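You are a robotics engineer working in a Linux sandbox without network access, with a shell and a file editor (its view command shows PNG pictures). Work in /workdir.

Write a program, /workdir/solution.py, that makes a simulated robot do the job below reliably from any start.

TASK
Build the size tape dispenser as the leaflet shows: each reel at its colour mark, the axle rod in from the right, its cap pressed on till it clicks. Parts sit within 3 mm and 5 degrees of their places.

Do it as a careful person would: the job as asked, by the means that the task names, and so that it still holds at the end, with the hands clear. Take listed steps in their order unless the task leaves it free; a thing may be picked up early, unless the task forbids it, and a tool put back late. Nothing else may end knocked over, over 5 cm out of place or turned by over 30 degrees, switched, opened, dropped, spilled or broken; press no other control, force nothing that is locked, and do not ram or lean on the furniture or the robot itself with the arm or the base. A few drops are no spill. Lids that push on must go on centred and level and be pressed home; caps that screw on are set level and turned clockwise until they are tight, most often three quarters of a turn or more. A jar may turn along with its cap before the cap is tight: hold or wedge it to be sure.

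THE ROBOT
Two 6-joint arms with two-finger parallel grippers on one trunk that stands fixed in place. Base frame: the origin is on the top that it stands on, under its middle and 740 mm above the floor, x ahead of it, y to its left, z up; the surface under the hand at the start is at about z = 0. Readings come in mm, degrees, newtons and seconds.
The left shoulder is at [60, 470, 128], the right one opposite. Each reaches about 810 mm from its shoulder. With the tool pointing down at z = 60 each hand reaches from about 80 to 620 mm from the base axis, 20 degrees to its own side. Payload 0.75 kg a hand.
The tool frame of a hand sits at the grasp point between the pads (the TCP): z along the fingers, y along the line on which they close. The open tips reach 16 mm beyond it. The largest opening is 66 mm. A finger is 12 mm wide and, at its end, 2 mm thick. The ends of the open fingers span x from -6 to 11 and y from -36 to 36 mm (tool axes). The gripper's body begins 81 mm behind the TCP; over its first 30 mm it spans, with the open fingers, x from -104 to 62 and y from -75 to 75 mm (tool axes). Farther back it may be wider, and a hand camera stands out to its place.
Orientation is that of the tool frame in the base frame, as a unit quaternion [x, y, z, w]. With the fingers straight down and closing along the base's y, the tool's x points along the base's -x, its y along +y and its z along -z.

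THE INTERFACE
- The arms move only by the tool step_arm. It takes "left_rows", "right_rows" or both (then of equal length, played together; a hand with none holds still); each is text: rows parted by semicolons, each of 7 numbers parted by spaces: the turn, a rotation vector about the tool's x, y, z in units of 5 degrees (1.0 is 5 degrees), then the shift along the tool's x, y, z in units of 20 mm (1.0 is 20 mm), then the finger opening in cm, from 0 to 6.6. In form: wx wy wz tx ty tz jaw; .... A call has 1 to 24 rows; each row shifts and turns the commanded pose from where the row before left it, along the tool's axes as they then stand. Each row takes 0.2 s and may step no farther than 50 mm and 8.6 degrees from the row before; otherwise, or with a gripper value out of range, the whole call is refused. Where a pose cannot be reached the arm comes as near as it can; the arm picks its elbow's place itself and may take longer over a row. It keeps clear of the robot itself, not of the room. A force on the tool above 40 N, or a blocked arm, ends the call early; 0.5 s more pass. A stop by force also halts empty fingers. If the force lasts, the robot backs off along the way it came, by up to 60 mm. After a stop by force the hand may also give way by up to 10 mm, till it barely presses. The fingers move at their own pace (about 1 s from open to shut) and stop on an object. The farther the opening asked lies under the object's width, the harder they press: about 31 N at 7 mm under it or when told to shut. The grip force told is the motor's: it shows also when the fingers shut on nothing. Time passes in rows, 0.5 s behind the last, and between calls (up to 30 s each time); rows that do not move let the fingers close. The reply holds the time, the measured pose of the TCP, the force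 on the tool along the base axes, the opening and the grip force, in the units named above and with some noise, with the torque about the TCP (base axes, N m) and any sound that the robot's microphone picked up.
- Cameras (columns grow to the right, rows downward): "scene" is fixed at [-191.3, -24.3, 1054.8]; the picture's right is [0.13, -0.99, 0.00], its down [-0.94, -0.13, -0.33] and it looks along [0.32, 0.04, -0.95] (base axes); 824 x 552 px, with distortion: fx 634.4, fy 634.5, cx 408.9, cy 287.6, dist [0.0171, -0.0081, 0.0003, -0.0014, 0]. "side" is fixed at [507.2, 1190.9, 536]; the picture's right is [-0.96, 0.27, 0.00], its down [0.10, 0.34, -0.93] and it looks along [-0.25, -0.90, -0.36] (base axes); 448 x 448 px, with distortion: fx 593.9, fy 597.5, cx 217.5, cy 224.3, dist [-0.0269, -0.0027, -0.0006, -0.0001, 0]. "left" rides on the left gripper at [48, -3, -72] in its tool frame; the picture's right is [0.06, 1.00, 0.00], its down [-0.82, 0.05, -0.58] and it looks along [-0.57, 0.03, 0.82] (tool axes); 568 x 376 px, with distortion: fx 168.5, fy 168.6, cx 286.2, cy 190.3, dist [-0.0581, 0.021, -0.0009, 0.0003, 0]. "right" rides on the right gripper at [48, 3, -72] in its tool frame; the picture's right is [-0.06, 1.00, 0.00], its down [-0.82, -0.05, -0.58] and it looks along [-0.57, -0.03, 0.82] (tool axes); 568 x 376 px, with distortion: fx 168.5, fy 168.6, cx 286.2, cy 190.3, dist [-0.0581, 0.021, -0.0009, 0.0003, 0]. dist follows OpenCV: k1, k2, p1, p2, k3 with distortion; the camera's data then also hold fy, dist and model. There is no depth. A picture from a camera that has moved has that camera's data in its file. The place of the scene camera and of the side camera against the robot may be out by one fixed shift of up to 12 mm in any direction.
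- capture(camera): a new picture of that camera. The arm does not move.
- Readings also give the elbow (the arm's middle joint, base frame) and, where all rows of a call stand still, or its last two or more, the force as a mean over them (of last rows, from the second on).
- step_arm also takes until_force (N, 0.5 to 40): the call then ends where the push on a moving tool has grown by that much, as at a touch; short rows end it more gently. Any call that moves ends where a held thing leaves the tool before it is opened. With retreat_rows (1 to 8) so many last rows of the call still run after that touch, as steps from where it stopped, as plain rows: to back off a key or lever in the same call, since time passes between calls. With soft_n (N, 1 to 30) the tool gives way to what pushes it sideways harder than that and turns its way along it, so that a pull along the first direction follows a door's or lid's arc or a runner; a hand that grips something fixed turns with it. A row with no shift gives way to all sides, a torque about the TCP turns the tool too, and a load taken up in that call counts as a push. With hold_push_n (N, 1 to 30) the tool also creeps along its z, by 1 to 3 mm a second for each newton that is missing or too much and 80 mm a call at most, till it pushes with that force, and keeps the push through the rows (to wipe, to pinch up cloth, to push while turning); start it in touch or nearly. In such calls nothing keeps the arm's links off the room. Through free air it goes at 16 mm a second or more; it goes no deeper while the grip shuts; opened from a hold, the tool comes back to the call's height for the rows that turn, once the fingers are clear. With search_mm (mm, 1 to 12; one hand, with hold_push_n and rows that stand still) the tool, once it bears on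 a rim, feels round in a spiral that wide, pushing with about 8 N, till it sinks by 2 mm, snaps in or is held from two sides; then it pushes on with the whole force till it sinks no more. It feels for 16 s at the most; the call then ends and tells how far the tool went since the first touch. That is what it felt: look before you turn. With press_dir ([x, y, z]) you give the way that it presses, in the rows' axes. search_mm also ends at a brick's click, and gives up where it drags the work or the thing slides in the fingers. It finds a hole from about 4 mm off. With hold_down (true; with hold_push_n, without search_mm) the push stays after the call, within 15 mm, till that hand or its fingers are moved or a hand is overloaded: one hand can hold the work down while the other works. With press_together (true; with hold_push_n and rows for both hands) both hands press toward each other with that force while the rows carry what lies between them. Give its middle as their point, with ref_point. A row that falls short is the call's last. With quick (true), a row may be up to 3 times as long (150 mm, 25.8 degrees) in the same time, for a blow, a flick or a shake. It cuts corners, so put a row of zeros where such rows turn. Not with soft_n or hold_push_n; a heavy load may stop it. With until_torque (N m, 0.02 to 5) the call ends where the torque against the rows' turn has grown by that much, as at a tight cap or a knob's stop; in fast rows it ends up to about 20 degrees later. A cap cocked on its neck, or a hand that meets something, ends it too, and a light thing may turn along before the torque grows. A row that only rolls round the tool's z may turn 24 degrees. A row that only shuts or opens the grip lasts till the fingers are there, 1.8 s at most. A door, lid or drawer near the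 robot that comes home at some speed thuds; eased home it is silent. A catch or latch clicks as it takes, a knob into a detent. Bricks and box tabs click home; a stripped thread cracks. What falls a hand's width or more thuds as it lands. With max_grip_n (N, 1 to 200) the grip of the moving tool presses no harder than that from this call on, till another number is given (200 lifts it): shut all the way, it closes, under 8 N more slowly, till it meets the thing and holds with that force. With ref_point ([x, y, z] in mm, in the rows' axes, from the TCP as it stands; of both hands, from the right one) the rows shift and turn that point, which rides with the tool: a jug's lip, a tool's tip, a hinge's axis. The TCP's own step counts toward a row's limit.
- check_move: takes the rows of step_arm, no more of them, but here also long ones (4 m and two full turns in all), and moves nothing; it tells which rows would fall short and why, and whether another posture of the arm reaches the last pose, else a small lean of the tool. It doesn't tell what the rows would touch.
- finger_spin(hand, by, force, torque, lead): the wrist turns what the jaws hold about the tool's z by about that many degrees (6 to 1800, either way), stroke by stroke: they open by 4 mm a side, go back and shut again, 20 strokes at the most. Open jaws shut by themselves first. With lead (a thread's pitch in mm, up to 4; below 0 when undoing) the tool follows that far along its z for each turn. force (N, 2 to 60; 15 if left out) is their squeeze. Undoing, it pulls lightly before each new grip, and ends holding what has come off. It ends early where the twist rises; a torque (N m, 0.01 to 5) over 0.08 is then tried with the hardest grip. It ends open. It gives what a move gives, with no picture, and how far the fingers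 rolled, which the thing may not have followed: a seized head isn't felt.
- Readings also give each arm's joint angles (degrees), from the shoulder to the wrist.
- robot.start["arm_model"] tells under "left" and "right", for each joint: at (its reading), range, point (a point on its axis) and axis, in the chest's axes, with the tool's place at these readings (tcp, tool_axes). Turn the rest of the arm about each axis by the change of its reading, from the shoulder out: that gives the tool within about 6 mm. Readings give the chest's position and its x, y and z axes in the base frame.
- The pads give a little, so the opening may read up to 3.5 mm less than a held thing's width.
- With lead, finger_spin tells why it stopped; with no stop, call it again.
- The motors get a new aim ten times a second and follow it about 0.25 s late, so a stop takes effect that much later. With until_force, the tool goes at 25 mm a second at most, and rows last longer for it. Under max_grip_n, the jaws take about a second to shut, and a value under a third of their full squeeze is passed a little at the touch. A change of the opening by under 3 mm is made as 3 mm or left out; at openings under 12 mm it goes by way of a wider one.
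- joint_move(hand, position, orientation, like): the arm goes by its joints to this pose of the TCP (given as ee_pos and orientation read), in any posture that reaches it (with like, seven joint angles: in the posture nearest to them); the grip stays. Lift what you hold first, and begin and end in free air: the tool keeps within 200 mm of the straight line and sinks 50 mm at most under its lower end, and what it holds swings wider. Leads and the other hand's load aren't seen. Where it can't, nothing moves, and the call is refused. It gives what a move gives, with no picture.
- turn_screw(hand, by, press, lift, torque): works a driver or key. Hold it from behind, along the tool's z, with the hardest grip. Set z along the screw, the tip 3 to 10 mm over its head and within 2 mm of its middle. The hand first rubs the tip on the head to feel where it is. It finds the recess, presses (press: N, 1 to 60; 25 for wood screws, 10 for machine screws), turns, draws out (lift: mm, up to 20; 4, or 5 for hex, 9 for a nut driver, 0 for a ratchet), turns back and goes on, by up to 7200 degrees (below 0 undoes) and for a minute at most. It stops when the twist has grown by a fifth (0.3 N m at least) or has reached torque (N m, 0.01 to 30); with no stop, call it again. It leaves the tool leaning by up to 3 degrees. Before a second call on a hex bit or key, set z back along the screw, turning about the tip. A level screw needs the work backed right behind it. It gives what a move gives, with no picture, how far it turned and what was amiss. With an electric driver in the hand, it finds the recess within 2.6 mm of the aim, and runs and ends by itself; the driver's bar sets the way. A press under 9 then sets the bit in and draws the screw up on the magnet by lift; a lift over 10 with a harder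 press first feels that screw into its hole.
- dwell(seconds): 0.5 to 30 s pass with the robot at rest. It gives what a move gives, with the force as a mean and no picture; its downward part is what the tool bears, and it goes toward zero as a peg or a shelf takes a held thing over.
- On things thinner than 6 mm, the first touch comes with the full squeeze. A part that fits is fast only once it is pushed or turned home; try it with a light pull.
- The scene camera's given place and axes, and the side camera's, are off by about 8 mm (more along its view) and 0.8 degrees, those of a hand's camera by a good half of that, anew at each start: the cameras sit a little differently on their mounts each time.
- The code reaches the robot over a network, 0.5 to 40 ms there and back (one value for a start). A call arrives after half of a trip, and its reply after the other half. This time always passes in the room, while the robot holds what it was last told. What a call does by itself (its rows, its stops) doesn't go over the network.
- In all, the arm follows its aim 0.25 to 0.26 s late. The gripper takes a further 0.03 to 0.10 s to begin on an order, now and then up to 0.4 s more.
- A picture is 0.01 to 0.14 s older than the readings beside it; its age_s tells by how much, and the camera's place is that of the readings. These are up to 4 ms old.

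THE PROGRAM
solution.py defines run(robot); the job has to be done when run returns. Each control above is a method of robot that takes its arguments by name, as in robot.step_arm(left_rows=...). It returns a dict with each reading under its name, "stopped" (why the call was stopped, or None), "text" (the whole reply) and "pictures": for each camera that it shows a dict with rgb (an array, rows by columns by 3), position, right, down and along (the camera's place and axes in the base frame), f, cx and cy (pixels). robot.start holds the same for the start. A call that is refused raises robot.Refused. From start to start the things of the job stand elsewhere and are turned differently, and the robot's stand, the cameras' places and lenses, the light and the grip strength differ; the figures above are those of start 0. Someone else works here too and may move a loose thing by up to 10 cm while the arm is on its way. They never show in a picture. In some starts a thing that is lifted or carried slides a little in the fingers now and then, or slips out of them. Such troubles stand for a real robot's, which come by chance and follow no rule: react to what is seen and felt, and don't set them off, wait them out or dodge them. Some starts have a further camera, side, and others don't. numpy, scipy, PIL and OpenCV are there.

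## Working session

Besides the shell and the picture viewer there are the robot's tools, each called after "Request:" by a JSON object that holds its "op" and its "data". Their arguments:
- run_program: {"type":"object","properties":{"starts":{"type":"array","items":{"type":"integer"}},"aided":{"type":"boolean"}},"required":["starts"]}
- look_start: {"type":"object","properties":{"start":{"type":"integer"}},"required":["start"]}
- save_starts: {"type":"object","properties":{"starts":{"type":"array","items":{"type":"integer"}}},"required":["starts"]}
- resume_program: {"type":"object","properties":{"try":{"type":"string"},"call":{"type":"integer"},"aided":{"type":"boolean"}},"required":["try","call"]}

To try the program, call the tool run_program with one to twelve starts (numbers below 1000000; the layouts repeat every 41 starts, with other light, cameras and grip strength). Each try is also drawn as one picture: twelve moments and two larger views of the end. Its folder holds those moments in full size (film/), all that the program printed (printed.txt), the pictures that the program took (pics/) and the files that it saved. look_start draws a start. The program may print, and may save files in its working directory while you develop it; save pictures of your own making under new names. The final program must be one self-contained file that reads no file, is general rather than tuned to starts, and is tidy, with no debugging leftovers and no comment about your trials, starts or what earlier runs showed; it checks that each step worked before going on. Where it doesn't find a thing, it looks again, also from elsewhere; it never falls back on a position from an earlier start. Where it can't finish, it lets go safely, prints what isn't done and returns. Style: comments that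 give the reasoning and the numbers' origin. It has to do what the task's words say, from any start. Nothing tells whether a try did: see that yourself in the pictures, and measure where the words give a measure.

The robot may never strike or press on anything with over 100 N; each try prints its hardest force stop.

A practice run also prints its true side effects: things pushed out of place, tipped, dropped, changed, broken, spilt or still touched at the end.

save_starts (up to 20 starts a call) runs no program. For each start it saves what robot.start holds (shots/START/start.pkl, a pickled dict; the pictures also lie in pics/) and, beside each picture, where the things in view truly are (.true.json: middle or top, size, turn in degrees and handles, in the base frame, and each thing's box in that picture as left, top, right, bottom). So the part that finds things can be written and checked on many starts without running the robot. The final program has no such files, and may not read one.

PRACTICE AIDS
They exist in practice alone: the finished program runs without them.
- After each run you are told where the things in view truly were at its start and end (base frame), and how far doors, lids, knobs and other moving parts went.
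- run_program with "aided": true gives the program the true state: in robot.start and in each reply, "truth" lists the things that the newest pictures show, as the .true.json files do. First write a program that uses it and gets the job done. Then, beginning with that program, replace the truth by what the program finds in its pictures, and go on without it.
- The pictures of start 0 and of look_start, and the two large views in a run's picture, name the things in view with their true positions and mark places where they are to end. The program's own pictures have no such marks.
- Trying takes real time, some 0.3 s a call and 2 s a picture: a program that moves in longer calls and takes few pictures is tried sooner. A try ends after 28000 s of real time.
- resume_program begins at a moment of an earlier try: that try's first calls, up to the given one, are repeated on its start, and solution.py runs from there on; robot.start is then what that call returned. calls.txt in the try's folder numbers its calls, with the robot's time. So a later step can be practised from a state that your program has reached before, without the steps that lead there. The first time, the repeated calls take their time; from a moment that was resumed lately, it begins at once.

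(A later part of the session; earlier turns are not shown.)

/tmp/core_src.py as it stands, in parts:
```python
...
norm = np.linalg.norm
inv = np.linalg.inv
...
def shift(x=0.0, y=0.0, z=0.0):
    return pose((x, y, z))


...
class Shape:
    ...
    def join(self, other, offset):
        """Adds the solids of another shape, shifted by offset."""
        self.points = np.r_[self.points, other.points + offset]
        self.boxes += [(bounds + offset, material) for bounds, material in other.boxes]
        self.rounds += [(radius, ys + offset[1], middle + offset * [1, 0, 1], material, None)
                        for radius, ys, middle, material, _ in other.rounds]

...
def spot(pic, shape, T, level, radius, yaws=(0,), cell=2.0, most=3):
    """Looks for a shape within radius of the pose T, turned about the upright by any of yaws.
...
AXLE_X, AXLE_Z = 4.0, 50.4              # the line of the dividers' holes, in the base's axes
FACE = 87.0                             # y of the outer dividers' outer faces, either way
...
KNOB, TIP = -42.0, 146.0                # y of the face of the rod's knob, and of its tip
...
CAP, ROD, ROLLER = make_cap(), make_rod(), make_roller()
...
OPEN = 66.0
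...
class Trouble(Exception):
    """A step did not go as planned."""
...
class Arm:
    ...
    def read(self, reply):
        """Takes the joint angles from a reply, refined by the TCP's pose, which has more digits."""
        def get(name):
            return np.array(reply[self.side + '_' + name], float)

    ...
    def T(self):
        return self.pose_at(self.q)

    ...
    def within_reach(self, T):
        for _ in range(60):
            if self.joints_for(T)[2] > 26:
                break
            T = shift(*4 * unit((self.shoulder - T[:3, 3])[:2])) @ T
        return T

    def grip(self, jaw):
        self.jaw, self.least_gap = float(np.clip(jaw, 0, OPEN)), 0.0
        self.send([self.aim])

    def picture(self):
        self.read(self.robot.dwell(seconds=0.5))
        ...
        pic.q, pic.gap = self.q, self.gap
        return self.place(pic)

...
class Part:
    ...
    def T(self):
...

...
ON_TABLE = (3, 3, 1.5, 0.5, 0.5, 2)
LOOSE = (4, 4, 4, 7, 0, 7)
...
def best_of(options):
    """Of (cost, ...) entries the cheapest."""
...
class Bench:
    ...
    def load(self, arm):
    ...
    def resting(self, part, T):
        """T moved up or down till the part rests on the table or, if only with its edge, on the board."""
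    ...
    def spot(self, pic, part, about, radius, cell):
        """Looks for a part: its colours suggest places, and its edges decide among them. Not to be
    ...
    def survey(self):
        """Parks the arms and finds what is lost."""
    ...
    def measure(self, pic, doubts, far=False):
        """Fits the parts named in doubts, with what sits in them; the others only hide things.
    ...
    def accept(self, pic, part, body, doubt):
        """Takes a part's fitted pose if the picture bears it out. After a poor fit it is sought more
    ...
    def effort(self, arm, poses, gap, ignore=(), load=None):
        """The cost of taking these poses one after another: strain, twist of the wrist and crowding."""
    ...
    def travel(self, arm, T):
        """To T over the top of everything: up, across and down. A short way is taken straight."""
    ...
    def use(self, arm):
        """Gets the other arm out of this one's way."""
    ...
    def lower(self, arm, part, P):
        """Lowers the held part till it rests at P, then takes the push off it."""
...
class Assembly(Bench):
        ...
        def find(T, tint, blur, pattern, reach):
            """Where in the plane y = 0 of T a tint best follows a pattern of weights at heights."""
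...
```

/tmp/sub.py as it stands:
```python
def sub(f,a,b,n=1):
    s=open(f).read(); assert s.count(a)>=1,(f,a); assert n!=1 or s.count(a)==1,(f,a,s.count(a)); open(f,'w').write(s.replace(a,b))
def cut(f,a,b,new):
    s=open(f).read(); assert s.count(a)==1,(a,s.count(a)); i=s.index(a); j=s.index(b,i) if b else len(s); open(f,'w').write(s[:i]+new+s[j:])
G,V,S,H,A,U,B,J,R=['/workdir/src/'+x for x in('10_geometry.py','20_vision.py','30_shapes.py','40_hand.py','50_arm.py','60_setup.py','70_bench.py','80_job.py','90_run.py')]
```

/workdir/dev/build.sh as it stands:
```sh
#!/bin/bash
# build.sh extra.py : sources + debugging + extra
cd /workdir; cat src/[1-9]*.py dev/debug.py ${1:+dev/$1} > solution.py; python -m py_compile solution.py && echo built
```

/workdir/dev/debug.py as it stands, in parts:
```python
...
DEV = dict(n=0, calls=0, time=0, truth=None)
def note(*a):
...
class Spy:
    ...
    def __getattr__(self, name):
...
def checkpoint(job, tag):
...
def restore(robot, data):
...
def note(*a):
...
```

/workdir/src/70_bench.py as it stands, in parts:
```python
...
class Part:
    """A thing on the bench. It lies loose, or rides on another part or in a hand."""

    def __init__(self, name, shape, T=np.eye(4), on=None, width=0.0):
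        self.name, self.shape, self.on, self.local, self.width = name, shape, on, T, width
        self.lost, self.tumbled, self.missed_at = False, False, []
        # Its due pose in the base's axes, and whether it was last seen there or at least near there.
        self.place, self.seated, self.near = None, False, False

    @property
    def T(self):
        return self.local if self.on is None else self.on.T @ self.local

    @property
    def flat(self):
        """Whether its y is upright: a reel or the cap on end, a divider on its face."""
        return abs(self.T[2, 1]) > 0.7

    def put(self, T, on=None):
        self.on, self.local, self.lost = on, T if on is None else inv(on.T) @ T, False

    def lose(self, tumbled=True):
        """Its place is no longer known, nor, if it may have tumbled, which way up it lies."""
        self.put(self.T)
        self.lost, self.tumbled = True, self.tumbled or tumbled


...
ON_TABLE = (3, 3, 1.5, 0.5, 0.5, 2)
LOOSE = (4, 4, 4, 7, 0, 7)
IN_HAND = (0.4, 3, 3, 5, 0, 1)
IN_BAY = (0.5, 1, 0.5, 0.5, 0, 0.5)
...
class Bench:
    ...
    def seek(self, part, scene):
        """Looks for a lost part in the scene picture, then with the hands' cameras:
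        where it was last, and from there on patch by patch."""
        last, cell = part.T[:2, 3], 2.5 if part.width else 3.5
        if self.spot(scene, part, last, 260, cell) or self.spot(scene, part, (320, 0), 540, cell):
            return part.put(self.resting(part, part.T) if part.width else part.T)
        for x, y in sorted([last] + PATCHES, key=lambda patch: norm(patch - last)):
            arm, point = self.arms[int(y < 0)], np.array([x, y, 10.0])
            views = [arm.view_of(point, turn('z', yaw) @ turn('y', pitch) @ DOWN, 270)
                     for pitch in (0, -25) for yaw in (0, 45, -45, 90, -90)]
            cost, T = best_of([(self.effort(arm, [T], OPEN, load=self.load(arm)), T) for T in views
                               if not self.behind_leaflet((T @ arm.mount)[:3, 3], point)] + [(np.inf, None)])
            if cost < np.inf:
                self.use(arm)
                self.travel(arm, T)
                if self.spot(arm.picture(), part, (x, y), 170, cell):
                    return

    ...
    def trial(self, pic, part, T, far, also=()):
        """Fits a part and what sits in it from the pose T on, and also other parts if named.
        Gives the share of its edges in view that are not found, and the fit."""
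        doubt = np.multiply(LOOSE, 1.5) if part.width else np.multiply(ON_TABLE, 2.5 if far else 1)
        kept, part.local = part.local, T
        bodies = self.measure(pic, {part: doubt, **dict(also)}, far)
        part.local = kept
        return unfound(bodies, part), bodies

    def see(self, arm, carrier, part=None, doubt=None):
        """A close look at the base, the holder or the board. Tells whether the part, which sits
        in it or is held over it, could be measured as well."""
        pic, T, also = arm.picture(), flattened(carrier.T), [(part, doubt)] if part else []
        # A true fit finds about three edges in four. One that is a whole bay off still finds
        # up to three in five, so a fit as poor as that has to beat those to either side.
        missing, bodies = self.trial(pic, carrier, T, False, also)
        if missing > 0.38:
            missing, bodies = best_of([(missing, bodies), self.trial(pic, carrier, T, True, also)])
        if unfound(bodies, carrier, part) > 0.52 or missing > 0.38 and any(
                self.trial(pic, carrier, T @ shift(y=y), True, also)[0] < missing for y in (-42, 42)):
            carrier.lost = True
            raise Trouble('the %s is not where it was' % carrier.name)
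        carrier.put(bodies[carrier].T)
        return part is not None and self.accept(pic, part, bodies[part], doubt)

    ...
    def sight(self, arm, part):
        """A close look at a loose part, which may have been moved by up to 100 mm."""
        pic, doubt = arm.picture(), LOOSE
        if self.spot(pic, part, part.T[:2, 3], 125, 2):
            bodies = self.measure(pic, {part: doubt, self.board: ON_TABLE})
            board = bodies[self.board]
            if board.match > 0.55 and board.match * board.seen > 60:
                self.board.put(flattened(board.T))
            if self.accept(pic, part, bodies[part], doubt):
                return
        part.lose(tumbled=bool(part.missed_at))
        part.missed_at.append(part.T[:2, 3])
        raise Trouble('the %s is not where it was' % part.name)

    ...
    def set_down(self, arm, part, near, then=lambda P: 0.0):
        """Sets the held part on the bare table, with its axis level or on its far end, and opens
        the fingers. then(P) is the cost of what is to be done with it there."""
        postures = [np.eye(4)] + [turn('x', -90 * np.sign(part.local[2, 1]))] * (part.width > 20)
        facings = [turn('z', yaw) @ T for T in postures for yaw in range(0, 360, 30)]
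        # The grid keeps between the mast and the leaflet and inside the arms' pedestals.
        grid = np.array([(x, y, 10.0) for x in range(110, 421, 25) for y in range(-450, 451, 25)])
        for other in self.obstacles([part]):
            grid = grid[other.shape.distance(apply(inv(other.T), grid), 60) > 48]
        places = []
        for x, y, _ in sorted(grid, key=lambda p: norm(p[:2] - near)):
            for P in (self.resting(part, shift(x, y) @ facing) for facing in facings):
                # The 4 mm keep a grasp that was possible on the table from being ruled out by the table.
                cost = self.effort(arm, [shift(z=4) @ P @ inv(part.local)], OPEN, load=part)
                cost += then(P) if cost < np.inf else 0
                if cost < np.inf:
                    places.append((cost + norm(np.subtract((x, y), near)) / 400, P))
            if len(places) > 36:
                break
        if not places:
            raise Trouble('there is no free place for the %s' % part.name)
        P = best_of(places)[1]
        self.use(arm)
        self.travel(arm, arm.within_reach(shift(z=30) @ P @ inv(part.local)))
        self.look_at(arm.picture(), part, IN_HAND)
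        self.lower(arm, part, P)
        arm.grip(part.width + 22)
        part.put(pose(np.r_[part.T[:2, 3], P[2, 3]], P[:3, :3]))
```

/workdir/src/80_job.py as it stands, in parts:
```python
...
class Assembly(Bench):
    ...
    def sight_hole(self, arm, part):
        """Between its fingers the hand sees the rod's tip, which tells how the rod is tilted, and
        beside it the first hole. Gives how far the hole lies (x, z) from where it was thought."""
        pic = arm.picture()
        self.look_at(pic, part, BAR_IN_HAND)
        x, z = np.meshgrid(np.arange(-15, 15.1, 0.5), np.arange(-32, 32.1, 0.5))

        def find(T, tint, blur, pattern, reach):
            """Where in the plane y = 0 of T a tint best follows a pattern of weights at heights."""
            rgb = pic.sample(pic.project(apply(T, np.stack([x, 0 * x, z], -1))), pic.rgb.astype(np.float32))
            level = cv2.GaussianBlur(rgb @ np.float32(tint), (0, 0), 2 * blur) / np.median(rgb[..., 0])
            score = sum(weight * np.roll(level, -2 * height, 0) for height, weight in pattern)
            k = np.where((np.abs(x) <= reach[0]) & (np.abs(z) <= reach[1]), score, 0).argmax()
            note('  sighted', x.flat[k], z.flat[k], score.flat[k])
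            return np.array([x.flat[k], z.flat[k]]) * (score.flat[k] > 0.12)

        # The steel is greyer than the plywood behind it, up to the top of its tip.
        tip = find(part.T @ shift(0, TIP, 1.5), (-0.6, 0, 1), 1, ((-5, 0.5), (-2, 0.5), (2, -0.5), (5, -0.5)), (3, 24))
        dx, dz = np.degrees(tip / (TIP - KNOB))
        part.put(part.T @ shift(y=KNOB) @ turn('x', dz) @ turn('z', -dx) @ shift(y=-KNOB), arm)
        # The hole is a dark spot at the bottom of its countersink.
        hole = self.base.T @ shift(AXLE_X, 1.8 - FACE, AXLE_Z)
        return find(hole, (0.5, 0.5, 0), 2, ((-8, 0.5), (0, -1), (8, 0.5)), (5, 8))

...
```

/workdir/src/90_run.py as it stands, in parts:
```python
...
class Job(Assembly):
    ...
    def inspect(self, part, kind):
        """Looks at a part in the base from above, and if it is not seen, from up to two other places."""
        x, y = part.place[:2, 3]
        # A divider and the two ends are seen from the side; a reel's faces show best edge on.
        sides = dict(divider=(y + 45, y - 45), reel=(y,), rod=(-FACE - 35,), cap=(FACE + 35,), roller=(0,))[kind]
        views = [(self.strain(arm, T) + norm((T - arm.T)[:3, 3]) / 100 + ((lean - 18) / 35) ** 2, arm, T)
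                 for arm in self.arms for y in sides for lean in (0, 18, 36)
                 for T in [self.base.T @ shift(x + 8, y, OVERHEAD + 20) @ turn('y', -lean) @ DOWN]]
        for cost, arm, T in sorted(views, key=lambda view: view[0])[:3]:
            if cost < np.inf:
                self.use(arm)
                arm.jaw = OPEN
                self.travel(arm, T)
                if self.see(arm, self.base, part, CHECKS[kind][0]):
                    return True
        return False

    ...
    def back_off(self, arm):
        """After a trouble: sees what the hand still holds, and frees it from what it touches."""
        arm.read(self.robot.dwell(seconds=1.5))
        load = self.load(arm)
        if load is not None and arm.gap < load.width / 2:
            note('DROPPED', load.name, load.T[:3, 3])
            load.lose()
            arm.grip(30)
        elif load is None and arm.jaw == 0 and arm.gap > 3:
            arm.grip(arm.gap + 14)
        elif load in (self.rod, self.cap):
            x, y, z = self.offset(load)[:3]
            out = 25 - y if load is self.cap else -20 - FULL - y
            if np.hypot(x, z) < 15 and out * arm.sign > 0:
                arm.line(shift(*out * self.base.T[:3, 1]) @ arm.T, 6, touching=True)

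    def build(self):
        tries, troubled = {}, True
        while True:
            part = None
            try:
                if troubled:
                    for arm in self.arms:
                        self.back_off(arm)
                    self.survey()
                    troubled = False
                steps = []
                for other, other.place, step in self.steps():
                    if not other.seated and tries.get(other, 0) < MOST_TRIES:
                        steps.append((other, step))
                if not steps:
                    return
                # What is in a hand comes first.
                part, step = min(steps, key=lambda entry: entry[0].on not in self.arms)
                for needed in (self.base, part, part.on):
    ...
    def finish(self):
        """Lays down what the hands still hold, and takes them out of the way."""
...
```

```bash
cd /workdir; python - <<'E'
exec(open('/tmp/sub.py').read())
sub(B,'''    def put(self, T, on=None):''','''    @property
    def loose(self):
        """How far it may be off where it lies loose. A reel may lean on the board's edge.
        The cap would topple off it, and is too small to show its tilt."""
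        return (4, 4, 4, 0, 0, 0 if self.flat else 7) if self.shape is CAP else (4, 4, 4, 7, 0, 7)

    def put(self, T, on=None):''')
sub(B,"LOOSE = (4, 4, 4, 7, 0, 7)\n","")
sub(B,'''        doubt = np.multiply(LOOSE, 1.5) if part.width else np.multiply(ON_TABLE, 2.5 if far else 1)
        kept, part.local = part.local, T
''','''        kept, part.local = part.local, T
        doubt = np.multiply(part.loose, 1.5) if part.width else np.multiply(ON_TABLE, 2.5 if far else 1)
''')
sub(B,'''        pic, doubt = arm.picture(), LOOSE
        if self.spot(pic, part, part.T[:2, 3], 125, 2):
            bodies = self.measure(pic, {part: doubt, self.board: ON_TABLE})''','''        pic = arm.picture()
        if self.spot(pic, part, part.T[:2, 3], 125, 2):
            bodies = self.measure(pic, {part: part.loose, self.board: ON_TABLE})''')
sub(B,"            if self.accept(pic, part, bodies[part], doubt):\n                return\n","            if self.accept(pic, part, bodies[part], part.loose):\n                return\n")
sub(B,"up to three in five, so a fit as poor as that has to beat those to either side.","up to three in five, so a fit as poor as that must not be clearly beaten to either side.")
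sub(B,"True, also)[0] < missing for y in (-42, 42)):","True, also)[0] < missing - 0.1 for y in (-42, 42)):")
sub(J,'''        # The steel is greyer than the plywood behind it, up to the top of its tip.
        tip = find(part.T @ shift(0, TIP, 1.5),''','''        # The steel is greyer than the plywood behind it, up to the top of its tip.
        # Side by side, the tip and the hole each seem a millimetre farther from the other than they are.
        tip = find(part.T @ shift(-1, TIP, 1.5),''')
sub(J,"hole = self.base.T @ shift(AXLE_X, 1.8 - FACE, AXLE_Z)","hole = self.base.T @ shift(AXLE_X + 1, 1.8 - FACE, AXLE_Z)")
cut(B,"        places = []\n        for x, y, _ in sorted(grid","        self.use(arm)\n        self.travel(arm, arm.within_reach(shift(z=30) @ P",'''        places = []
        # Where the fingers would reach below the part, it has to be let go from a little height.
        for height, (x, y, _) in product((0, 5, 10), sorted(grid, key=lambda p: norm(p[:2] - near))):
            for P in (self.resting(part, shift(x, y) @ facing) for facing in facings):
                # The 4 mm keep a grasp that was possible on the table from being ruled out by the table.
                cost = self.effort(arm, [shift(z=height + 4) @ P @ inv(part.local)], OPEN, load=part)
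                cost += then(P) if cost < np.inf else 0
                if cost < np.inf:
                    places.append((cost + height + norm(np.subtract((x, y), near)) / 400, P, height))
            if len(places) > 36:
                break
        if not places:
            raise Trouble('there is no free place for the %s' % part.name)
        _, P, height = best_of(places)
''')
sub(B,"        self.lower(arm, part, P)\n        arm.grip(part.width + 22)","        self.lower(arm, part, shift(z=height) @ P)\n        arm.grip(part.width + 22)")
sub(B,'''            return part.put(self.resting(part, part.T) if part.width else part.T)
''','''            part.put(self.resting(part, part.T) if part.width else part.T)
            return
''')
E
grep -n LOOSE src/*.py
cat > dev/drop.py <<'E'

# ---- forced drops (development only) ----
class Dropper(Spy):
    def plan(self, job, kinds):
        self.job=job; self.rng=np.random.default_rng(int(np.asarray(self.start['pictures']['scene']['rgb']).sum())%1000003)
        self.todo={k:[int(self.rng.integers(n)),int(self.rng.integers(2,30))] for k,n in kinds.items()}
        self.held=None; self.rows=0
        note('plan',self.todo)
    def step_arm(self,**k):
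        call=Spy.__getattr__(self,'step_arm')
        arm=next((a for a in self.job.arms if a.side+'_rows' in k),None); load=self.job.load(arm)
        if load is None or arm.jaw>0 or len([x for x in k if x.endswith('_rows')])>1:
            if load is self.held or load is None and self.held is not None and self.held.on not in self.job.arms: self.held=None
            return call(**k)
        kind=load.name.split()[-1]
        if load is not self.held:
            self.held,self.rows=load,0
            if kind in self.todo: self.todo[kind][0]-=1
        rows=k[arm.side+'_rows'].split(';'); t=self.todo.get(kind)
        if t and t[0]<0 and self.rows+len(rows)>t[1]:
            n=max(t[1]-self.rows,1); del self.todo[kind]
            call(**{**k,arm.side+'_rows':';'.join(rows[:n])})
            call(**{arm.side+'_rows':'0 0 0 0 0 0 %.2f'%min(6.6,arm.gap/10+0.9)})
            r=dict(call(**{arm.side+'_rows':'0 0 0 0 0 0 0'})); r['stopped']='forced drop of '+load.name
            return r
        self.rows+=len(rows)
        return call(**k)
def run(robot):
    robot=Dropper(robot)
    job=restore(robot,STATE) if 'STATE' in globals() else Job(robot)
    robot.plan(job,KINDS)
    try:
        job.build()
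    except (Trouble, robot.Refused) as trouble:
        print('Giving up: %s.' % trouble)
    robot.todo={}
    job.finish()
    undone = [part.name for part in job.parts if part.width and not part.seated]
    print('Not seen in place: %s.' % ', '.join(undone) if undone else 'The dispenser is built.', DEV['calls'], DEV['time'])
    r=robot.capture(camera='scene'); r=robot.dwell(seconds=0.5)
    if r.get('truth'): pickle.dump(r['truth'],open('end.pkl','wb'))
KINDS=dict(reel=9,rod=1,cap=2,roller=2)
E
python - <<'E'
exec(open('/tmp/sub.py').read())
sub('/workdir/src/90_run.py',"            note('DROPPED', load.name, load.T[:3, 3])\n","            note('DROPPED', load.name, load.T[:3, 3])\n")
sub('/workdir/src/90_run.py',"                    self.survey()\n","                    self.survey()\n                    checkpoint(self, 'surveyed')\n")
E
dev/build.sh drop.py; python -c "
import pickle;d=pickle.load(open('shots/5/start.pkl','rb'));print(d['pictures'].keys())"
```

```text
built
dict_keys(['scene', 'right', 'left', 'side'])
```

Request:
{"op": "run_program", "data": {"starts": [70,71,72,73,74,75,76,77], "aided": true}}

```text
start 70: the program ran to its end; ended at 1441 s after 864 calls; force stops 0; side effects: none; picture: runs/035_start70/film.png
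truly, at the start (base frame, mm): tape dispenser base middle [335.0, 12.0, 14.0], turned -93.0 degrees; plywood divider middle [325.0, 362.0, 43.0], turned -91.0 degrees; plywood divider middle [324.0, 320.0, 43.0], turned -91.0 degrees; plywood divider middle [323.0, 278.0, 43.0], turned -91.0 degrees; plywood divider middle [322.0, 236.0, 43.0], turned -91.0 degrees; plywood divider middle [321.0, 194.0, 43.0], turned -91.0 degrees; size tape reel middle [359.0, -280.0, 20.0], turned -90.0 degrees; size tape reel middle [308.0, -161.0, 20.0], turned -1.0 degrees; size tape reel middle [430.0, -169.0, 20.0], turned 100.0 degrees; size tape reel middle [275.0, -280.0, 20.0], turned 30.0 degrees; axle rod middle [347.0, -415.0, 26.0], turned -90.0 degrees; guide roller middle [347.0, -339.0, 26.0], turned -90.0 degrees; guide roller middle [347.0, -377.0, 26.0], turned -90.0 degrees; end cap middle [564.0, -242.0, 10.0], turned 159.0 degrees; tape dispenser leaflet middle [585.0, 13.0, 133.0], turned -89.0 degrees; reel board middle [347.0, -300.0, 13.0], turned -90.0 degrees
truly, at the end (base frame, mm): tape dispenser base middle [333.0, 15.0, 14.0], turned -94.0 degrees; plywood divider middle [341.0, 99.0, 48.0], turned -94.0 degrees; plywood divider middle [339.0, 57.0, 48.0], turned -94.0 degrees; plywood divider middle [336.0, 15.0, 48.0], turned -94.0 degrees; plywood divider middle [333.0, -27.0, 48.0], turned -94.0 degrees; plywood divider middle [332.0, -69.0, 48.0], turned -93.0 degrees; size tape reel middle [340.0, 77.0, 49.0], turned 176.0 degrees; size tape reel middle [339.0, 36.0, 50.0], turned -4.0 degrees; size tape reel middle [335.0, -7.0, 49.0], turned 177.0 degrees; size tape reel middle [333.0, -49.0, 50.0], turned 176.0 degrees; axle rod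 middle [349.0, -406.0, 30.0], turned -86.0 degrees; guide roller middle [347.0, -339.0, 26.0], turned -90.0 degrees; guide roller middle [347.0, -377.0, 26.0], turned -90.0 degrees; end cap middle [564.0, -242.0, 10.0], turned 159.0 degrees; hemmed pair of shorts middle [331.0, -576.0, 32.0], its own corners (two of the hem, then the upper outer ends) [[317.0, -557.0, 1.0], [319.0, -640.0, 1.0], [383.0, -636.0, 3.0], [384.0, -515.0, 2.0]], the middle of its top edge [394.0, -573.0, 2.0], 16% lying open; teal t-shirt middle [380.0, 584.0, 32.0], its own corners (two of the hem, then the upper outer ends) [[301.0, 580.0, 1.0], [373.0, 588.0, 1.0], [429.0, 486.0, 1.0], [325.0, 661.0, 1.0]], the middle of its top edge [464.0, 562.0, 5.0], 20% lying open
[155] TROUBLE the left arm did not get where it was sent
[477] TROUBLE the left arm was stopped: forced drop of yellow reel
[698] TROUBLE the right arm was stopped: forced drop of rod
[732] TROUBLE there is no room to grasp the rod
[764] TROUBLE there is no room to grasp the rod
[796] TROUBLE there is no room to grasp the rod
[828] TROUBLE there is no room to grasp the rod
[860] TROUBLE there is no room to grasp the rod
Giving up: there is no room to grasp the rod.
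Not seen in place: rod, cap, roller, roller. 862 1439.8

start 71: the program ran to its end; ended at 1222 s after 727 calls; force stops 0; side effects: none; picture: runs/035_start71/film.png
truly, at the start (base frame, mm): tape dispenser base middle [328.0, 17.0, 14.0], turned -84.0 degrees; plywood divider middle [327.0, 364.0, 43.0], turned -90.0 degrees; plywood divider middle [327.0, 322.0, 43.0], turned -90.0 degrees; plywood divider middle [327.0, 280.0, 43.0], turned -90.0 degrees; plywood divider middle [327.0, 238.0, 43.0], turned -90.0 degrees; plywood divider middle [327.0, 196.0, 43.0], turned -90.0 degrees; size tape reel middle [359.0, -280.0, 20.0], turned -90.0 degrees; size tape reel middle [217.0, -219.0, 17.0], turned -125.0 degrees; size tape reel middle [330.0, -178.0, 20.0], turned 141.0 degrees; size tape reel middle [94.0, -234.0, 12.0], turned -29.0 degrees; axle rod middle [347.0, -415.0, 26.0], turned -90.0 degrees; guide roller middle [347.0, -339.0, 26.0], turned -90.0 degrees; guide roller middle [347.0, -377.0, 26.0], turned -90.0 degrees; end cap middle [432.0, -240.0, 18.0], turned -90.0 degrees; reel board middle [347.0, -300.0, 13.0], turned -90.0 degrees; hemmed pair of shorts middle [331.0, -576.0, 32.0], its own corners (two of the hem, then the upper outer ends) [[317.0, -557.0, 1.0], [319.0, -640.0, 1.0], [383.0, -636.0, 3.0], [384.0, -515.0, 2.0]], the middle of its top edge [394.0, -573.0, 2.0], 16% lying open
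truly, at the end (base frame, mm): tape dispenser base middle [328.0, 17.0, 14.0], turned -84.0 degrees; plywood divider middle [324.0, 101.0, 48.0], turned -84.0 degrees; plywood divider middle [328.0, 59.0, 48.0], turned -84.0 degrees; plywood divider middle [332.0, 17.0, 48.0], turned -84.0 degrees; plywood divider middle [335.0, -25.0, 48.0], turned -84.0 degrees; plywood divider middle [340.0, -66.0, 48.0], turned -84.0 degrees; size tape reel middle [326.0, 81.0, 49.0], turned -174.0 degrees; size tape reel middle [331.0, 38.0, 50.0], turned -174.0 degrees; size tape reel middle [330.0, -178.0, 20.0], turned 141.0 degrees; size tape reel middle [94.0, -234.0, 12.0], turned -29.0 degrees; axle rod middle [347.0, -415.0, 26.0], turned -90.0 degrees; guide roller middle [347.0, -339.0, 26.0], turned -90.0 degrees; guide roller middle [347.0, -377.0, 26.0], turned -90.0 degrees; end cap middle [432.0, -240.0, 18.0], turned -90.0 degrees; hemmed pair of shorts middle [331.0, -576.0, 32.0], its own corners (two of the hem, then the upper outer ends) [[317.0, -557.0, 1.0], [319.0, -640.0, 1.0], [383.0, -636.0, 3.0], [384.0, -515.0, 2.0]], the middle of its top edge [394.0, -573.0, 2.0], 16% lying open; teal t-shirt middle [380.0, 584.0, 32.0], its own corners (two of the hem, then the upper outer ends) [[301.0, 580.0, 1.0], [373.0, 588.0, 1.0], [429.0, 486.0, 1.0], [325.0, 661.0, 1.0]], the middle of its top edge [464.0, 562.0, 5.0], 20% lying open
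[415] TROUBLE the left arm was stopped: forced drop of yellow reel
[477] TROUBLE the yellow reel is nowhere to be seen
[538] TROUBLE the yellow reel is nowhere to be seen
[599] TROUBLE the yellow reel is nowhere to be seen
[660] TROUBLE the yellow reel is nowhere to be seen
[721] TROUBLE the yellow reel is nowhere to be seen
Giving up: the yellow reel is nowhere to be seen.
Not seen in place: yellow reel, green reel, blue reel, rod, cap, roller, roller. 725 1221.1

start 72: the program ran to its end; ended at 1617 s after 1039 calls; force stops 3, the hardest at 40 N; side effects: none; picture: runs/035_start72/film.png
truly, at the start (base frame, mm): tape dispenser base middle [278.0, 44.0, 14.0], turned -108.0 degrees; plywood divider middle [277.0, 414.0, 43.0], turned -90.0 degrees; plywood divider middle [277.0, 372.0, 43.0], turned -90.0 degrees; plywood divider middle [277.0, 330.0, 43.0], turned -90.0 degrees; plywood divider middle [277.0, 288.0, 43.0], turned -90.0 degrees; plywood divider middle [277.0, 246.0, 43.0], turned -90.0 degrees; size tape reel middle [297.0, -226.0, 20.0], turned -91.0 degrees; size tape reel middle [214.0, -143.0, 20.0], turned -51.0 degrees; size tape reel middle [298.0, -144.0, 20.0], turned -11.0 degrees; size tape reel middle [213.0, -225.0, 20.0], turned 29.0 degrees; axle rod middle [283.0, -361.0, 26.0], turned -91.0 degrees; guide roller middle [284.0, -285.0, 26.0], turned -91.0 degrees; guide roller middle [284.0, -323.0, 26.0], turned -91.0 degrees; end cap middle [517.0, -264.0, 10.0], turned -5.0 degrees; tape dispenser leaflet middle [519.0, 33.0, 133.0], turned -89.0 degrees; reel board middle [285.0, -246.0, 13.0], turned -91.0 degrees
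truly, at the end (base frame, mm): tape dispenser base middle [278.0, 48.0, 14.0], turned -109.0 degrees; plywood divider middle [309.0, 126.0, 48.0], turned -109.0 degrees; plywood divider middle [296.0, 86.0, 48.0], turned -109.0 degrees; plywood divider middle [282.0, 47.0, 48.0], turned -109.0 degrees; plywood divider middle [268.0, 7.0, 48.0], turned -109.0 degrees; plywood divider middle [255.0, -32.0, 48.0], turned -109.0 degrees; size tape reel middle [303.0, 107.0, 49.0], turned -19.0 degrees; size tape reel middle [288.0, 66.0, 49.0], turned 161.0 degrees; size tape reel middle [275.0, 27.0, 50.0], turned -19.0 degrees; size tape reel middle [213.0, -225.0, 20.0], turned 29.0 degrees; axle rod middle [283.0, -361.0, 26.0], turned -91.0 degrees; guide roller middle [284.0, -285.0, 26.0], turned -91.0 degrees; guide roller middle [284.0, -323.0, 26.0], turned -91.0 degrees; end cap middle [517.0, -264.0, 10.0], turned -5.0 degrees; hemmed pair of shorts middle [281.0, -526.0, 32.0], its own corners (two of the hem, then the upper outer ends) [[267.0, -507.0, 1.0], [269.0, -590.0, 1.0], [333.0, -586.0, 3.0], [334.0, -465.0, 2.0]], the middle of its top edge [344.0, -523.0, 2.0], 16% lying open; teal t-shirt middle [330.0, 634.0, 32.0], its own corners (two of the hem, then the upper outer ends) [[251.0, 630.0, 1.0], [323.0, 638.0, 1.0], [379.0, 536.0, 1.0], [275.0, 711.0, 1.0]], the middle of its top edge [414.0, 612.0, 5.0], 20% lying open
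[88] TROUBLE the left arm was stopped: stopped in row 1 (left hand): the force on the tool passed its limit at 40 N (the readings are from after the stop); the commanded pose is now the measured one
[147] TROUBLE the left arm was stopped: stopped in row 1 (left hand): the force on the tool passed its limit at 40 N (the readings are from after the stop); the commanded pose is now the measured one
[219] TROUBLE the left arm was stopped: stopped in row 1 (left hand): the force on the tool passed its limit at 40 N (the readings are from after the stop); the commanded pose is now the measured one
[702] TROUBLE the right arm was stopped: forced drop of green reel
[770] TROUBLE the green reel is nowhere to be seen
[836] TROUBLE the green reel is nowhere to be seen
[902] TROUBLE the green reel is nowhere to be seen
[968] TROUBLE the green reel is nowhere to be seen
[1034] TROUBLE the green reel is nowhere to be seen
Giving up: the green reel is nowhere to be seen.
Not seen in place: green reel, blue reel, rod, cap, roller, roller. 1037 1615.8

start 73: the program ran to its end; ended at 1117 s after 712 calls; force stops 0; side effects: none; picture: runs/035_start73/film.png
truly, at the start (base frame, mm): tape dispenser base middle [337.0, 0.0, 14.0], turned -90.0 degrees; plywood divider middle [324.0, 375.0, 43.0], turned -92.0 degrees; plywood divider middle [322.0, 334.0, 43.0], turned -92.0 degrees; plywood divider middle [321.0, 292.0, 43.0], turned -92.0 degrees; plywood divider middle [320.0, 250.0, 43.0], turned -92.0 degrees; plywood divider middle [318.0, 208.0, 43.0], turned -92.0 degrees; size tape reel middle [359.0, -280.0, 20.0], turned -90.0 degrees; size tape reel middle [96.0, -121.0, 12.0], turned -154.0 degrees; size tape reel middle [359.0, -198.0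, 20.0], turned -10.0 degrees; size tape reel middle [111.0, -318.0, 12.0], turned 163.0 degrees; axle rod middle [347.0, -415.0, 26.0], turned -90.0 degrees; guide roller middle [347.0, -339.0, 26.0], turned -90.0 degrees; guide roller middle [347.0, -377.0, 26.0], turned -90.0 degrees; end cap middle [420.0, -273.0, 18.0], turned 93.0 degrees; teal t-shirt middle [380.0, 584.0, 32.0], its own corners (two of the hem, then the upper outer ends) [[301.0, 580.0, 1.0], [373.0, 588.0, 1.0], [429.0, 486.0, 1.0], [325.0, 661.0, 1.0]], the middle of its top edge [464.0, 562.0, 5.0], 20% lying open; divider holder middle [321.0, 292.0, 10.0], turned -92.0 degrees
truly, at the end (base frame, mm): tape dispenser base middle [337.0, 0.0, 14.0], turned -90.0 degrees; plywood divider middle [341.0, 84.0, 48.0], turned -90.0 degrees; plywood divider middle [341.0, 42.0, 48.0], turned -90.0 degrees; plywood divider middle [341.0, 0.0, 48.0], turned -90.0 degrees; plywood divider middle [342.0, -42.0, 48.0], turned -90.0 degrees; plywood divider middle [342.0, -84.0, 48.0], turned -90.0 degrees; size tape reel middle [270.0, 135.0, 28.0], turned 0.0 degrees; size tape reel middle [96.0, -121.0, 12.0], turned -154.0 degrees; size tape reel middle [359.0, -198.0, 20.0], turned -10.0 degrees; size tape reel middle [111.0, -318.0, 12.0], turned 163.0 degrees; axle rod middle [347.0, -415.0, 26.0], turned -90.0 degrees; guide roller middle [347.0, -339.0, 26.0], turned -90.0 degrees; guide roller middle [347.0, -377.0, 26.0], turned -90.0 degrees; end cap middle [420.0, -273.0, 18.0], turned 94.0 degrees; hemmed pair of shorts middle [331.0, -576.0, 32.0], its own corners (two of the hem, then the upper outer ends) [[317.0, -557.0, 1.0], [319.0, -640.0, 1.0], [383.0, -636.0, 3.0], [384.0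, -515.0, 2.0]], the middle of its top edge [394.0, -573.0, 2.0], 16% lying open; teal t-shirt middle [380.0, 584.0, 32.0], its own corners (two of the hem, then the upper outer ends) [[301.0, 580.0, 1.0], [373.0, 588.0, 1.0], [429.0, 486.0, 1.0], [325.0, 661.0, 1.0]], the middle of its top edge [464.0, 562.0, 5.0], 20% lying open
[431] TROUBLE the left arm was stopped: forced drop of red reel
[487] TROUBLE the red reel is nowhere to be seen
[542] TROUBLE the red reel is nowhere to be seen
[597] TROUBLE the red reel is nowhere to be seen
[652] TROUBLE the red reel is nowhere to be seen
[707] TROUBLE the red reel is nowhere to be seen
Giving up: the red reel is nowhere to be seen.
Not seen in place: red reel, yellow reel, green reel, blue reel, rod, cap, roller, roller. 710 1116.0

start 74: the program ran to its end; ended at 1300 s after 774 calls; force stops 0; side effects: none; picture: runs/035_start74/film.png
truly, at the start (base frame, mm): tape dispenser base middle [337.0, 0.0, 14.0], turned -90.0 degrees; plywood divider middle [323.0, 373.0, 43.0], turned -91.0 degrees; plywood divider middle [322.0, 331.0, 43.0], turned -91.0 degrees; plywood divider middle [322.0, 289.0, 43.0], turned -91.0 degrees; plywood divider middle [321.0, 247.0, 43.0], turned -91.0 degrees; plywood divider middle [320.0, 205.0, 43.0], turned -91.0 degrees; size tape reel middle [359.0, -280.0, 20.0], turned -90.0 degrees; size tape reel middle [275.0, -198.0, 20.0], turned -50.0 degrees; size tape reel middle [401.0, -178.0, 20.0], turned -4.0 degrees; size tape reel middle [275.0, -280.0, 20.0], turned 30.0 degrees; axle rod middle [347.0, -415.0, 26.0], turned -90.0 degrees; guide roller middle [347.0, -339.0, 26.0], turned -90.0 degrees; guide roller middle [347.0, -377.0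, 26.0], turned -90.0 degrees; end cap middle [561.0, -256.0, 10.0], turned 13.0 degrees; reel board middle [347.0, -300.0, 13.0], turned -90.0 degrees; tape dispenser leaflet middle [603.0, 2.0, 133.0], turned -87.0 degrees
truly, at the end (base frame, mm): tape dispenser base middle [337.0, 0.0, 14.0], turned -90.0 degrees; plywood divider middle [341.0, 84.0, 48.0], turned -90.0 degrees; plywood divider middle [341.0, 42.0, 48.0], turned -90.0 degrees; plywood divider middle [341.0, 0.0, 48.0], turned -90.0 degrees; plywood divider middle [341.0, -42.0, 48.0], turned -90.0 degrees; plywood divider middle [341.0, -84.0, 48.0], turned -90.0 degrees; size tape reel middle [340.0, 64.0, 50.0], turned -180.0 degrees; size tape reel middle [342.0, 22.0, 50.0], turned -1.0 degrees; size tape reel middle [341.0, -21.0, 49.0], turned 0.0 degrees; size tape reel middle [341.0, -63.0, 49.0], turned -178.0 degrees; axle rod middle [328.0, -411.0, 25.0], turned -133.0 degrees; guide roller middle [347.0, -339.0, 26.0], turned -90.0 degrees; guide roller middle [347.0, -378.0, 26.0], turned -90.0 degrees; end cap middle [561.0, -256.0, 10.0], turned 13.0 degrees; hemmed pair of shorts middle [332.0, -576.0, 32.0], its own corners (two of the hem, then the upper outer ends) [[317.0, -557.0, 1.0], [319.0, -639.0, 1.0], [383.0, -635.0, 3.0], [384.0, -515.0, 2.0]], the middle of its top edge [394.0, -573.0, 2.0], 16% lying open; teal t-shirt middle [380.0, 585.0, 32.0], its own corners (two of the hem, then the upper outer ends) [[301.0, 580.0, 1.0], [373.0, 588.0, 1.0], [429.0, 486.0, 1.0], [325.0, 661.0, 1.0]], the middle of its top edge [464.0, 562.0, 5.0], 20% lying open
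[440] TROUBLE the right arm was stopped: forced drop of green reel
[613] TROUBLE the right arm was stopped: forced drop of rod
[645] TROUBLE there is no room to grasp the rod
[676] TROUBLE there is no room to grasp the rod
[707] TROUBLE there is no room to grasp the rod
[738] TROUBLE there is no room to grasp the rod
[769] TROUBLE there is no room to grasp the rod
Giving up: there is no room to grasp the rod.
Not seen in place: rod, cap, roller, roller. 772 1298.4

start 75: the program ran to its end; ended at 1890 s after 1114 calls; force stops 0; side effects: none; picture: runs/035_start75/film.png
truly, at the start (base frame, mm): tape dispenser base middle [331.0, 16.0, 14.0], turned -97.0 degrees; plywood divider middle [327.0, 364.0, 43.0], turned -90.0 degrees; plywood divider middle [327.0, 322.0, 43.0], turned -90.0 degrees; plywood divider middle [327.0, 280.0, 43.0], turned -90.0 degrees; plywood divider middle [327.0, 238.0, 43.0], turned -90.0 degrees; plywood divider middle [327.0, 196.0, 43.0], turned -90.0 degrees; size tape reel middle [357.0, -276.0, 20.0], turned -95.0 degrees; size tape reel middle [270.0, -160.0, 20.0], turned -10.0 degrees; size tape reel middle [392.0, -183.0, 20.0], turned 150.0 degrees; size tape reel middle [273.0, -269.0, 20.0], turned 25.0 degrees; axle rod middle [333.0, -410.0, 26.0], turned -95.0 degrees; guide roller middle [340.0, -335.0, 26.0], turned -95.0 degrees; guide roller middle [336.0, -372.0, 26.0], turned -95.0 degrees; end cap middle [453.0, -269.0, 18.0], turned -118.0 degrees; tape dispenser leaflet middle [600.0, -3.0, 133.0], turned -86.0 degrees; reel board middle [343.0, -295.0, 13.0], turned -95.0 degrees
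truly, at the end (base frame, mm): tape dispenser base middle [332.0, 16.0, 14.0], turned -97.0 degrees; plywood divider middle [346.0, 99.0, 48.0], turned -97.0 degrees; plywood divider middle [341.0, 57.0, 48.0], turned -97.0 degrees; plywood divider middle [336.0, 16.0, 48.0], turned -97.0 degrees; plywood divider middle [331.0, -26.0, 48.0], turned -97.0 degrees; plywood divider middle [326.0, -68.0, 48.0], turned -97.0 degrees; size tape reel middle [343.0, 78.0, 50.0], turned 170.0 degrees; size tape reel middle [338.0, 36.0, 50.0], turned -7.0 degrees; size tape reel middle [333.0, -6.0, 50.0], turned 173.0 degrees; size tape reel middle [328.0, -48.0, 49.0], turned 173.0 degrees; axle rod middle [335.0, 12.0, 49.0], turned -7.0 degrees; guide roller middle [373.0, 11.0, 77.0], turned -7.0 degrees; guide roller middle [299.0, 20.0, 77.0], turned -7.0 degrees; end cap middle [347.0, 113.0, 49.0], turned -7.0 degrees; hemmed pair of shorts middle [332.0, -576.0, 32.0], its own corners (two of the hem, then the upper outer ends) [[317.0, -557.0, 1.0], [319.0, -639.0, 1.0], [383.0, -635.0, 3.0], [384.0, -515.0, 2.0]], the middle of its top edge [394.0, -573.0, 2.0], 16% lying open; teal t-shirt middle [380.0, 585.0, 32.0], its own corners (two of the hem, then the upper outer ends) [[301.0, 580.0, 1.0], [373.0, 588.0, 1.0], [429.0, 486.0, 1.0], [325.0, 661.0, 1.0]], the middle of its top edge [464.0, 562.0, 5.0], 20% lying open
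[412] TROUBLE the left arm was stopped: forced drop of yellow reel
[579] TROUBLE the right arm was stopped: forced drop of rod
[709] TROUBLE the right arm was stopped: forced drop of cap
[812] TROUBLE the board is not where it was
[858] TROUBLE the board is not where it was
[904] TROUBLE the board is not where it was
[961] TROUBLE the right arm was stopped: forced drop of roller
The dispenser is built. 1112 1888.7

start 76: the program ran to its end; ended at 1210 s after 722 calls; force stops 0; side effects: none; picture: runs/035_start76/film.png
truly, at the start (base frame, mm): tape dispenser base middle [329.0, 6.0, 14.0], turned -92.0 degrees; plywood divider middle [324.0, 370.0, 43.0], turned -90.0 degrees; plywood divider middle [324.0, 328.0, 43.0], turned -90.0 degrees; plywood divider middle [324.0, 286.0, 43.0], turned -90.0 degrees; plywood divider middle [324.0, 244.0, 43.0], turned -90.0 degrees; plywood divider middle [324.0, 202.0, 43.0], turned -90.0 degrees; size tape reel middle [367.0, -284.0, 20.0], turned -89.0 degrees; size tape reel middle [279.0, -186.0, 20.0], turned 72.0 degrees; size tape reel middle [361.0, -168.0, 20.0], turned 91.0 degrees; size tape reel middle [283.0, -286.0, 20.0], turned 31.0 degrees; axle rod middle [358.0, -420.0, 26.0], turned -89.0 degrees; guide roller middle [356.0, -344.0, 26.0], turned -89.0 degrees; guide roller middle [357.0, -382.0, 26.0], turned -89.0 degrees; end cap middle [426.0, -305.0, 18.0], turned 87.0 degrees; reel board middle [355.0, -304.0, 13.0], turned -89.0 degrees; tape dispenser leaflet middle [603.0, -22.0, 133.0], turned -89.0 degrees
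truly, at the end (base frame, mm): tape dispenser base middle [329.0, 6.0, 14.0], turned -92.0 degrees; plywood divider middle [336.0, 90.0, 48.0], turned -92.0 degrees; plywood divider middle [334.0, 48.0, 48.0], turned -92.0 degrees; plywood divider middle [334.0, 6.0, 48.0], turned -92.0 degrees; plywood divider middle [332.0, -36.0, 48.0], turned -92.0 degrees; plywood divider middle [331.0, -78.0, 48.0], turned -92.0 degrees; size tape reel middle [334.0, 70.0, 50.0], turned -1.0 degrees; size tape reel middle [335.0, 27.0, 50.0], turned 178.0 degrees; size tape reel middle [334.0, -15.0, 50.0], turned 178.0 degrees; size tape reel middle [331.0, -57.0, 50.0], turned 178.0 degrees; axle rod middle [387.0, -235.0, 16.0], turned 7.0 degrees; guide roller middle [356.0, -344.0, 26.0], turned -89.0 degrees; guide roller middle [357.0, -381.0, 26.0], turned -89.0 degrees; end cap middle [426.0, -305.0, 18.0], turned 87.0 degrees; hemmed pair of shorts middle [332.0, -576.0, 32.0], its own corners (two of the hem, then the upper outer ends) [[317.0, -557.0, 1.0], [319.0, -639.0, 1.0], [383.0, -635.0, 3.0], [384.0, -515.0, 2.0]], the middle of its top edge [394.0, -573.0, 2.0], 16% lying open; teal t-shirt middle [380.0, 585.0, 32.0], its own corners (two of the hem, then the upper outer ends) [[301.0, 580.0, 1.0], [373.0, 588.0, 1.0], [429.0, 486.0, 1.0], [325.0, 661.0, 1.0]], the middle of its top edge [464.0, 562.0, 5.0], 20% lying open
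[390] TROUBLE the right arm was stopped: forced drop of green reel
[561] TROUBLE the right arm was stopped: forced drop of rod
[593] TROUBLE there is no room to grasp the rod
[624] TROUBLE there is no room to grasp the rod
[655] TROUBLE there is no room to grasp the rod
[686] TROUBLE there is no room to grasp the rod
[717] TROUBLE there is no room to grasp the rod
Giving up: there is no room to grasp the rod.
Not seen in place: rod, cap, roller, roller. 720 1209.0

start 77: the program ran to its end; ended at 1273 s after 780 calls; force stops 0; side effects: none; picture: runs/035_start77/film.png
truly, at the start (base frame, mm): tape dispenser base middle [330.0, -9.0, 14.0], turned -91.0 degrees; plywood divider middle [327.0, 364.0, 43.0], turned -90.0 degrees; plywood divider middle [327.0, 322.0, 43.0], turned -90.0 degrees; plywood divider middle [327.0, 280.0, 43.0], turned -90.0 degrees; plywood divider middle [327.0, 238.0, 43.0], turned -90.0 degrees; plywood divider middle [327.0, 196.0, 43.0], turned -90.0 degrees; size tape reel middle [359.0, -280.0, 20.0], turned -90.0 degrees; size tape reel middle [275.0, -198.0, 20.0], turned -50.0 degrees; size tape reel middle [359.0, -198.0, 20.0], turned -10.0 degrees; size tape reel middle [99.0, -304.0, 12.0], turned -86.0 degrees; axle rod middle [347.0, -415.0, 26.0], turned -90.0 degrees; guide roller middle [347.0, -339.0, 26.0], turned -90.0 degrees; guide roller middle [347.0, -377.0, 26.0], turned -90.0 degrees; end cap middle [456.0, -268.0, 18.0], turned 165.0 degrees; teal t-shirt middle [380.0, 584.0, 32.0], its own corners (two of the hem, then the upper outer ends) [[301.0, 580.0, 1.0], [373.0, 588.0, 1.0], [429.0, 486.0, 1.0], [325.0, 661.0, 1.0]], the middle of its top edge [464.0, 562.0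, 5.0], 20% lying open; hemmed pair of shorts middle [331.0, -576.0, 32.0], its own corners (two of the hem, then the upper outer ends) [[317.0, -557.0, 1.0], [319.0, -640.0, 1.0], [383.0, -636.0, 3.0], [384.0, -515.0, 2.0]], the middle of its top edge [394.0, -573.0, 2.0], 16% lying open
truly, at the end (base frame, mm): tape dispenser base middle [331.0, -9.0, 14.0], turned -91.0 degrees; plywood divider middle [336.0, 75.0, 48.0], turned -91.0 degrees; plywood divider middle [335.0, 33.0, 48.0], turned -91.0 degrees; plywood divider middle [335.0, -9.0, 48.0], turned -91.0 degrees; plywood divider middle [334.0, -51.0, 48.0], turned -91.0 degrees; plywood divider middle [334.0, -93.0, 48.0], turned -91.0 degrees; size tape reel middle [334.0, 54.0, 50.0], turned 179.0 degrees; size tape reel middle [336.0, 13.0, 50.0], turned 178.0 degrees; size tape reel middle [334.0, -31.0, 49.0], turned -1.0 degrees; size tape reel middle [333.0, -72.0, 49.0], turned -1.0 degrees; axle rod middle [348.0, -412.0, 28.0], turned -87.0 degrees; guide roller middle [347.0, -339.0, 26.0], turned -90.0 degrees; guide roller middle [347.0, -377.0, 26.0], turned -90.0 degrees; end cap middle [456.0, -268.0, 18.0], turned 165.0 degrees; hemmed pair of shorts middle [331.0, -576.0, 32.0], its own corners (two of the hem, then the upper outer ends) [[317.0, -557.0, 1.0], [319.0, -640.0, 1.0], [383.0, -636.0, 3.0], [384.0, -515.0, 2.0]], the middle of its top edge [394.0, -573.0, 2.0], 16% lying open; teal t-shirt middle [380.0, 584.0, 32.0], its own corners (two of the hem, then the upper outer ends) [[301.0, 580.0, 1.0], [373.0, 588.0, 1.0], [429.0, 486.0, 1.0], [325.0, 661.0, 1.0]], the middle of its top edge [464.0, 562.0, 5.0], 20% lying open
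[460] TROUBLE the right arm was stopped: forced drop of green reel
[619] TROUBLE the right arm was stopped: forced drop of rod
[651] TROUBLE there is no room to grasp the rod
[682] TROUBLE there is no room to grasp the rod
[713] TROUBLE there is no room to grasp the rod
[744] TROUBLE there is no room to grasp the rod
[775] TROUBLE there is no room to grasp the rod
Giving up: there is no room to grasp the rod.
Not seen in place: rod, cap, roller, roller. 778 1272.4
```

```bash
cd /workdir; grep -v hint runs/035_start72/log.txt | awk -F'[][ ]' '$2>=62 && $2<=92' | cut -c1-210; sed -n '86,89p' runs/035_start72/calls.txt | cut -c1-420; echo; grep -v hint runs/035_start70/log.txt | awk -F'[][ ]' '$2>=135 && $2<=166' | cut -c1-210
```

```text
[63 172s]   #51 holder+divider HOL153/75 DIV134/82 DIV70/98 DIV155/93 DIV149/90 DIV116/67
[63 172s] fit divider 0.82 [-0.14  0.07  0.3  -0.16  0.23  0.11]
[68 178s] took divider 5.30
[75 186s]   #52 base+divider BAS597/84 DIV70/34
[75 186s] fit divider 0.34 [ 0.   -0.02  0.   -0.02  0.    0.04]
[78 188s]   #53 base+divider BAS594/89 DIV70/30
[78 188s] fit divider 0.30 [-0.    0.02  0.   -0.05 -0.    0.06]
[81 193s]   #54 base+divider BAS203/61 DIV118/28
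[81 193s]   #55 base+divider BAS201/63 DIV118/28
[81 193s]   #56 base+divider BAS203/57 DIV119/28
[81 193s]   #57 base+divider BAS202/57 DIV117/29
[81 193s]   #58 divider DIV118/36
[81 193s] fit divider 0.29 [-0.08 -0.02  0.38 -0.   -0.72  0.  ]
[88 203s]    reply step_arm {'stopped': 'stopped in row 1 (left hand): the force on the tool passed its limit at 40 N (the readings are from after the stop); the commanded pose is now the measured one', 'stoppe
[88 203s] TROUBLE the left arm was stopped: stopped in row 1 (left hand): the force on the tool passed its limit at 40 N (the readings are from after the stop); the commanded pose is now the measured one
86 201.3 s step_arm
87 202.1 s step_arm
88 203.1 s step_arm
89 205.1 s dwell

[135 257s]   #55 base+divider BAS661/82 DIV150/69 DIV90/22
[135 257s] fit divider 0.22 [-0.    0.05  0.   -0.06  0.   -0.06]
[138 259s]   #56 base+divider BAS189/74 DIV148/82 DIV70/55
[138 259s] fit divider 0.56 [-0.65  0.34  4.23 -0.01 -0.52  0.  ]
[138 259s] aside [-0.78  0.63  5.07 -0.28 -0.35 -0.08] [ 0.32  0.1  -0.65  0.27 -0.18  0.08]
[148 268s] miss [-0.65  1.5   9.08  0.34  0.36 -0.07]
[149 269s]   pressed 2.00 8.59
[150 270s]   pressed 3.30 8.55
[151 271s]   pressed 4.60 8.44
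[152 272s]   pressed 5.90 -4.50
[152 272s] down [-2.25  0.6  -4.5   0.55  0.44 -0.18] [ 4.4 -6.7 17.3]
[155 275s] TROUBLE the left arm did not get where it was sent
[161 290s] checkpoint surveyed
[164 294s]   #57 base+divider BAS306/67 DIV107/80 DIV108/81
[164 294s] fit divider 0.80 [ 0.22 -0.1   0.2   0.12  0.36  0.12]
[164 294s] check divider True [ 0.22 -0.1   0.2   0.12  0.36  0.12]
[164 294s] checkpoint divider
```

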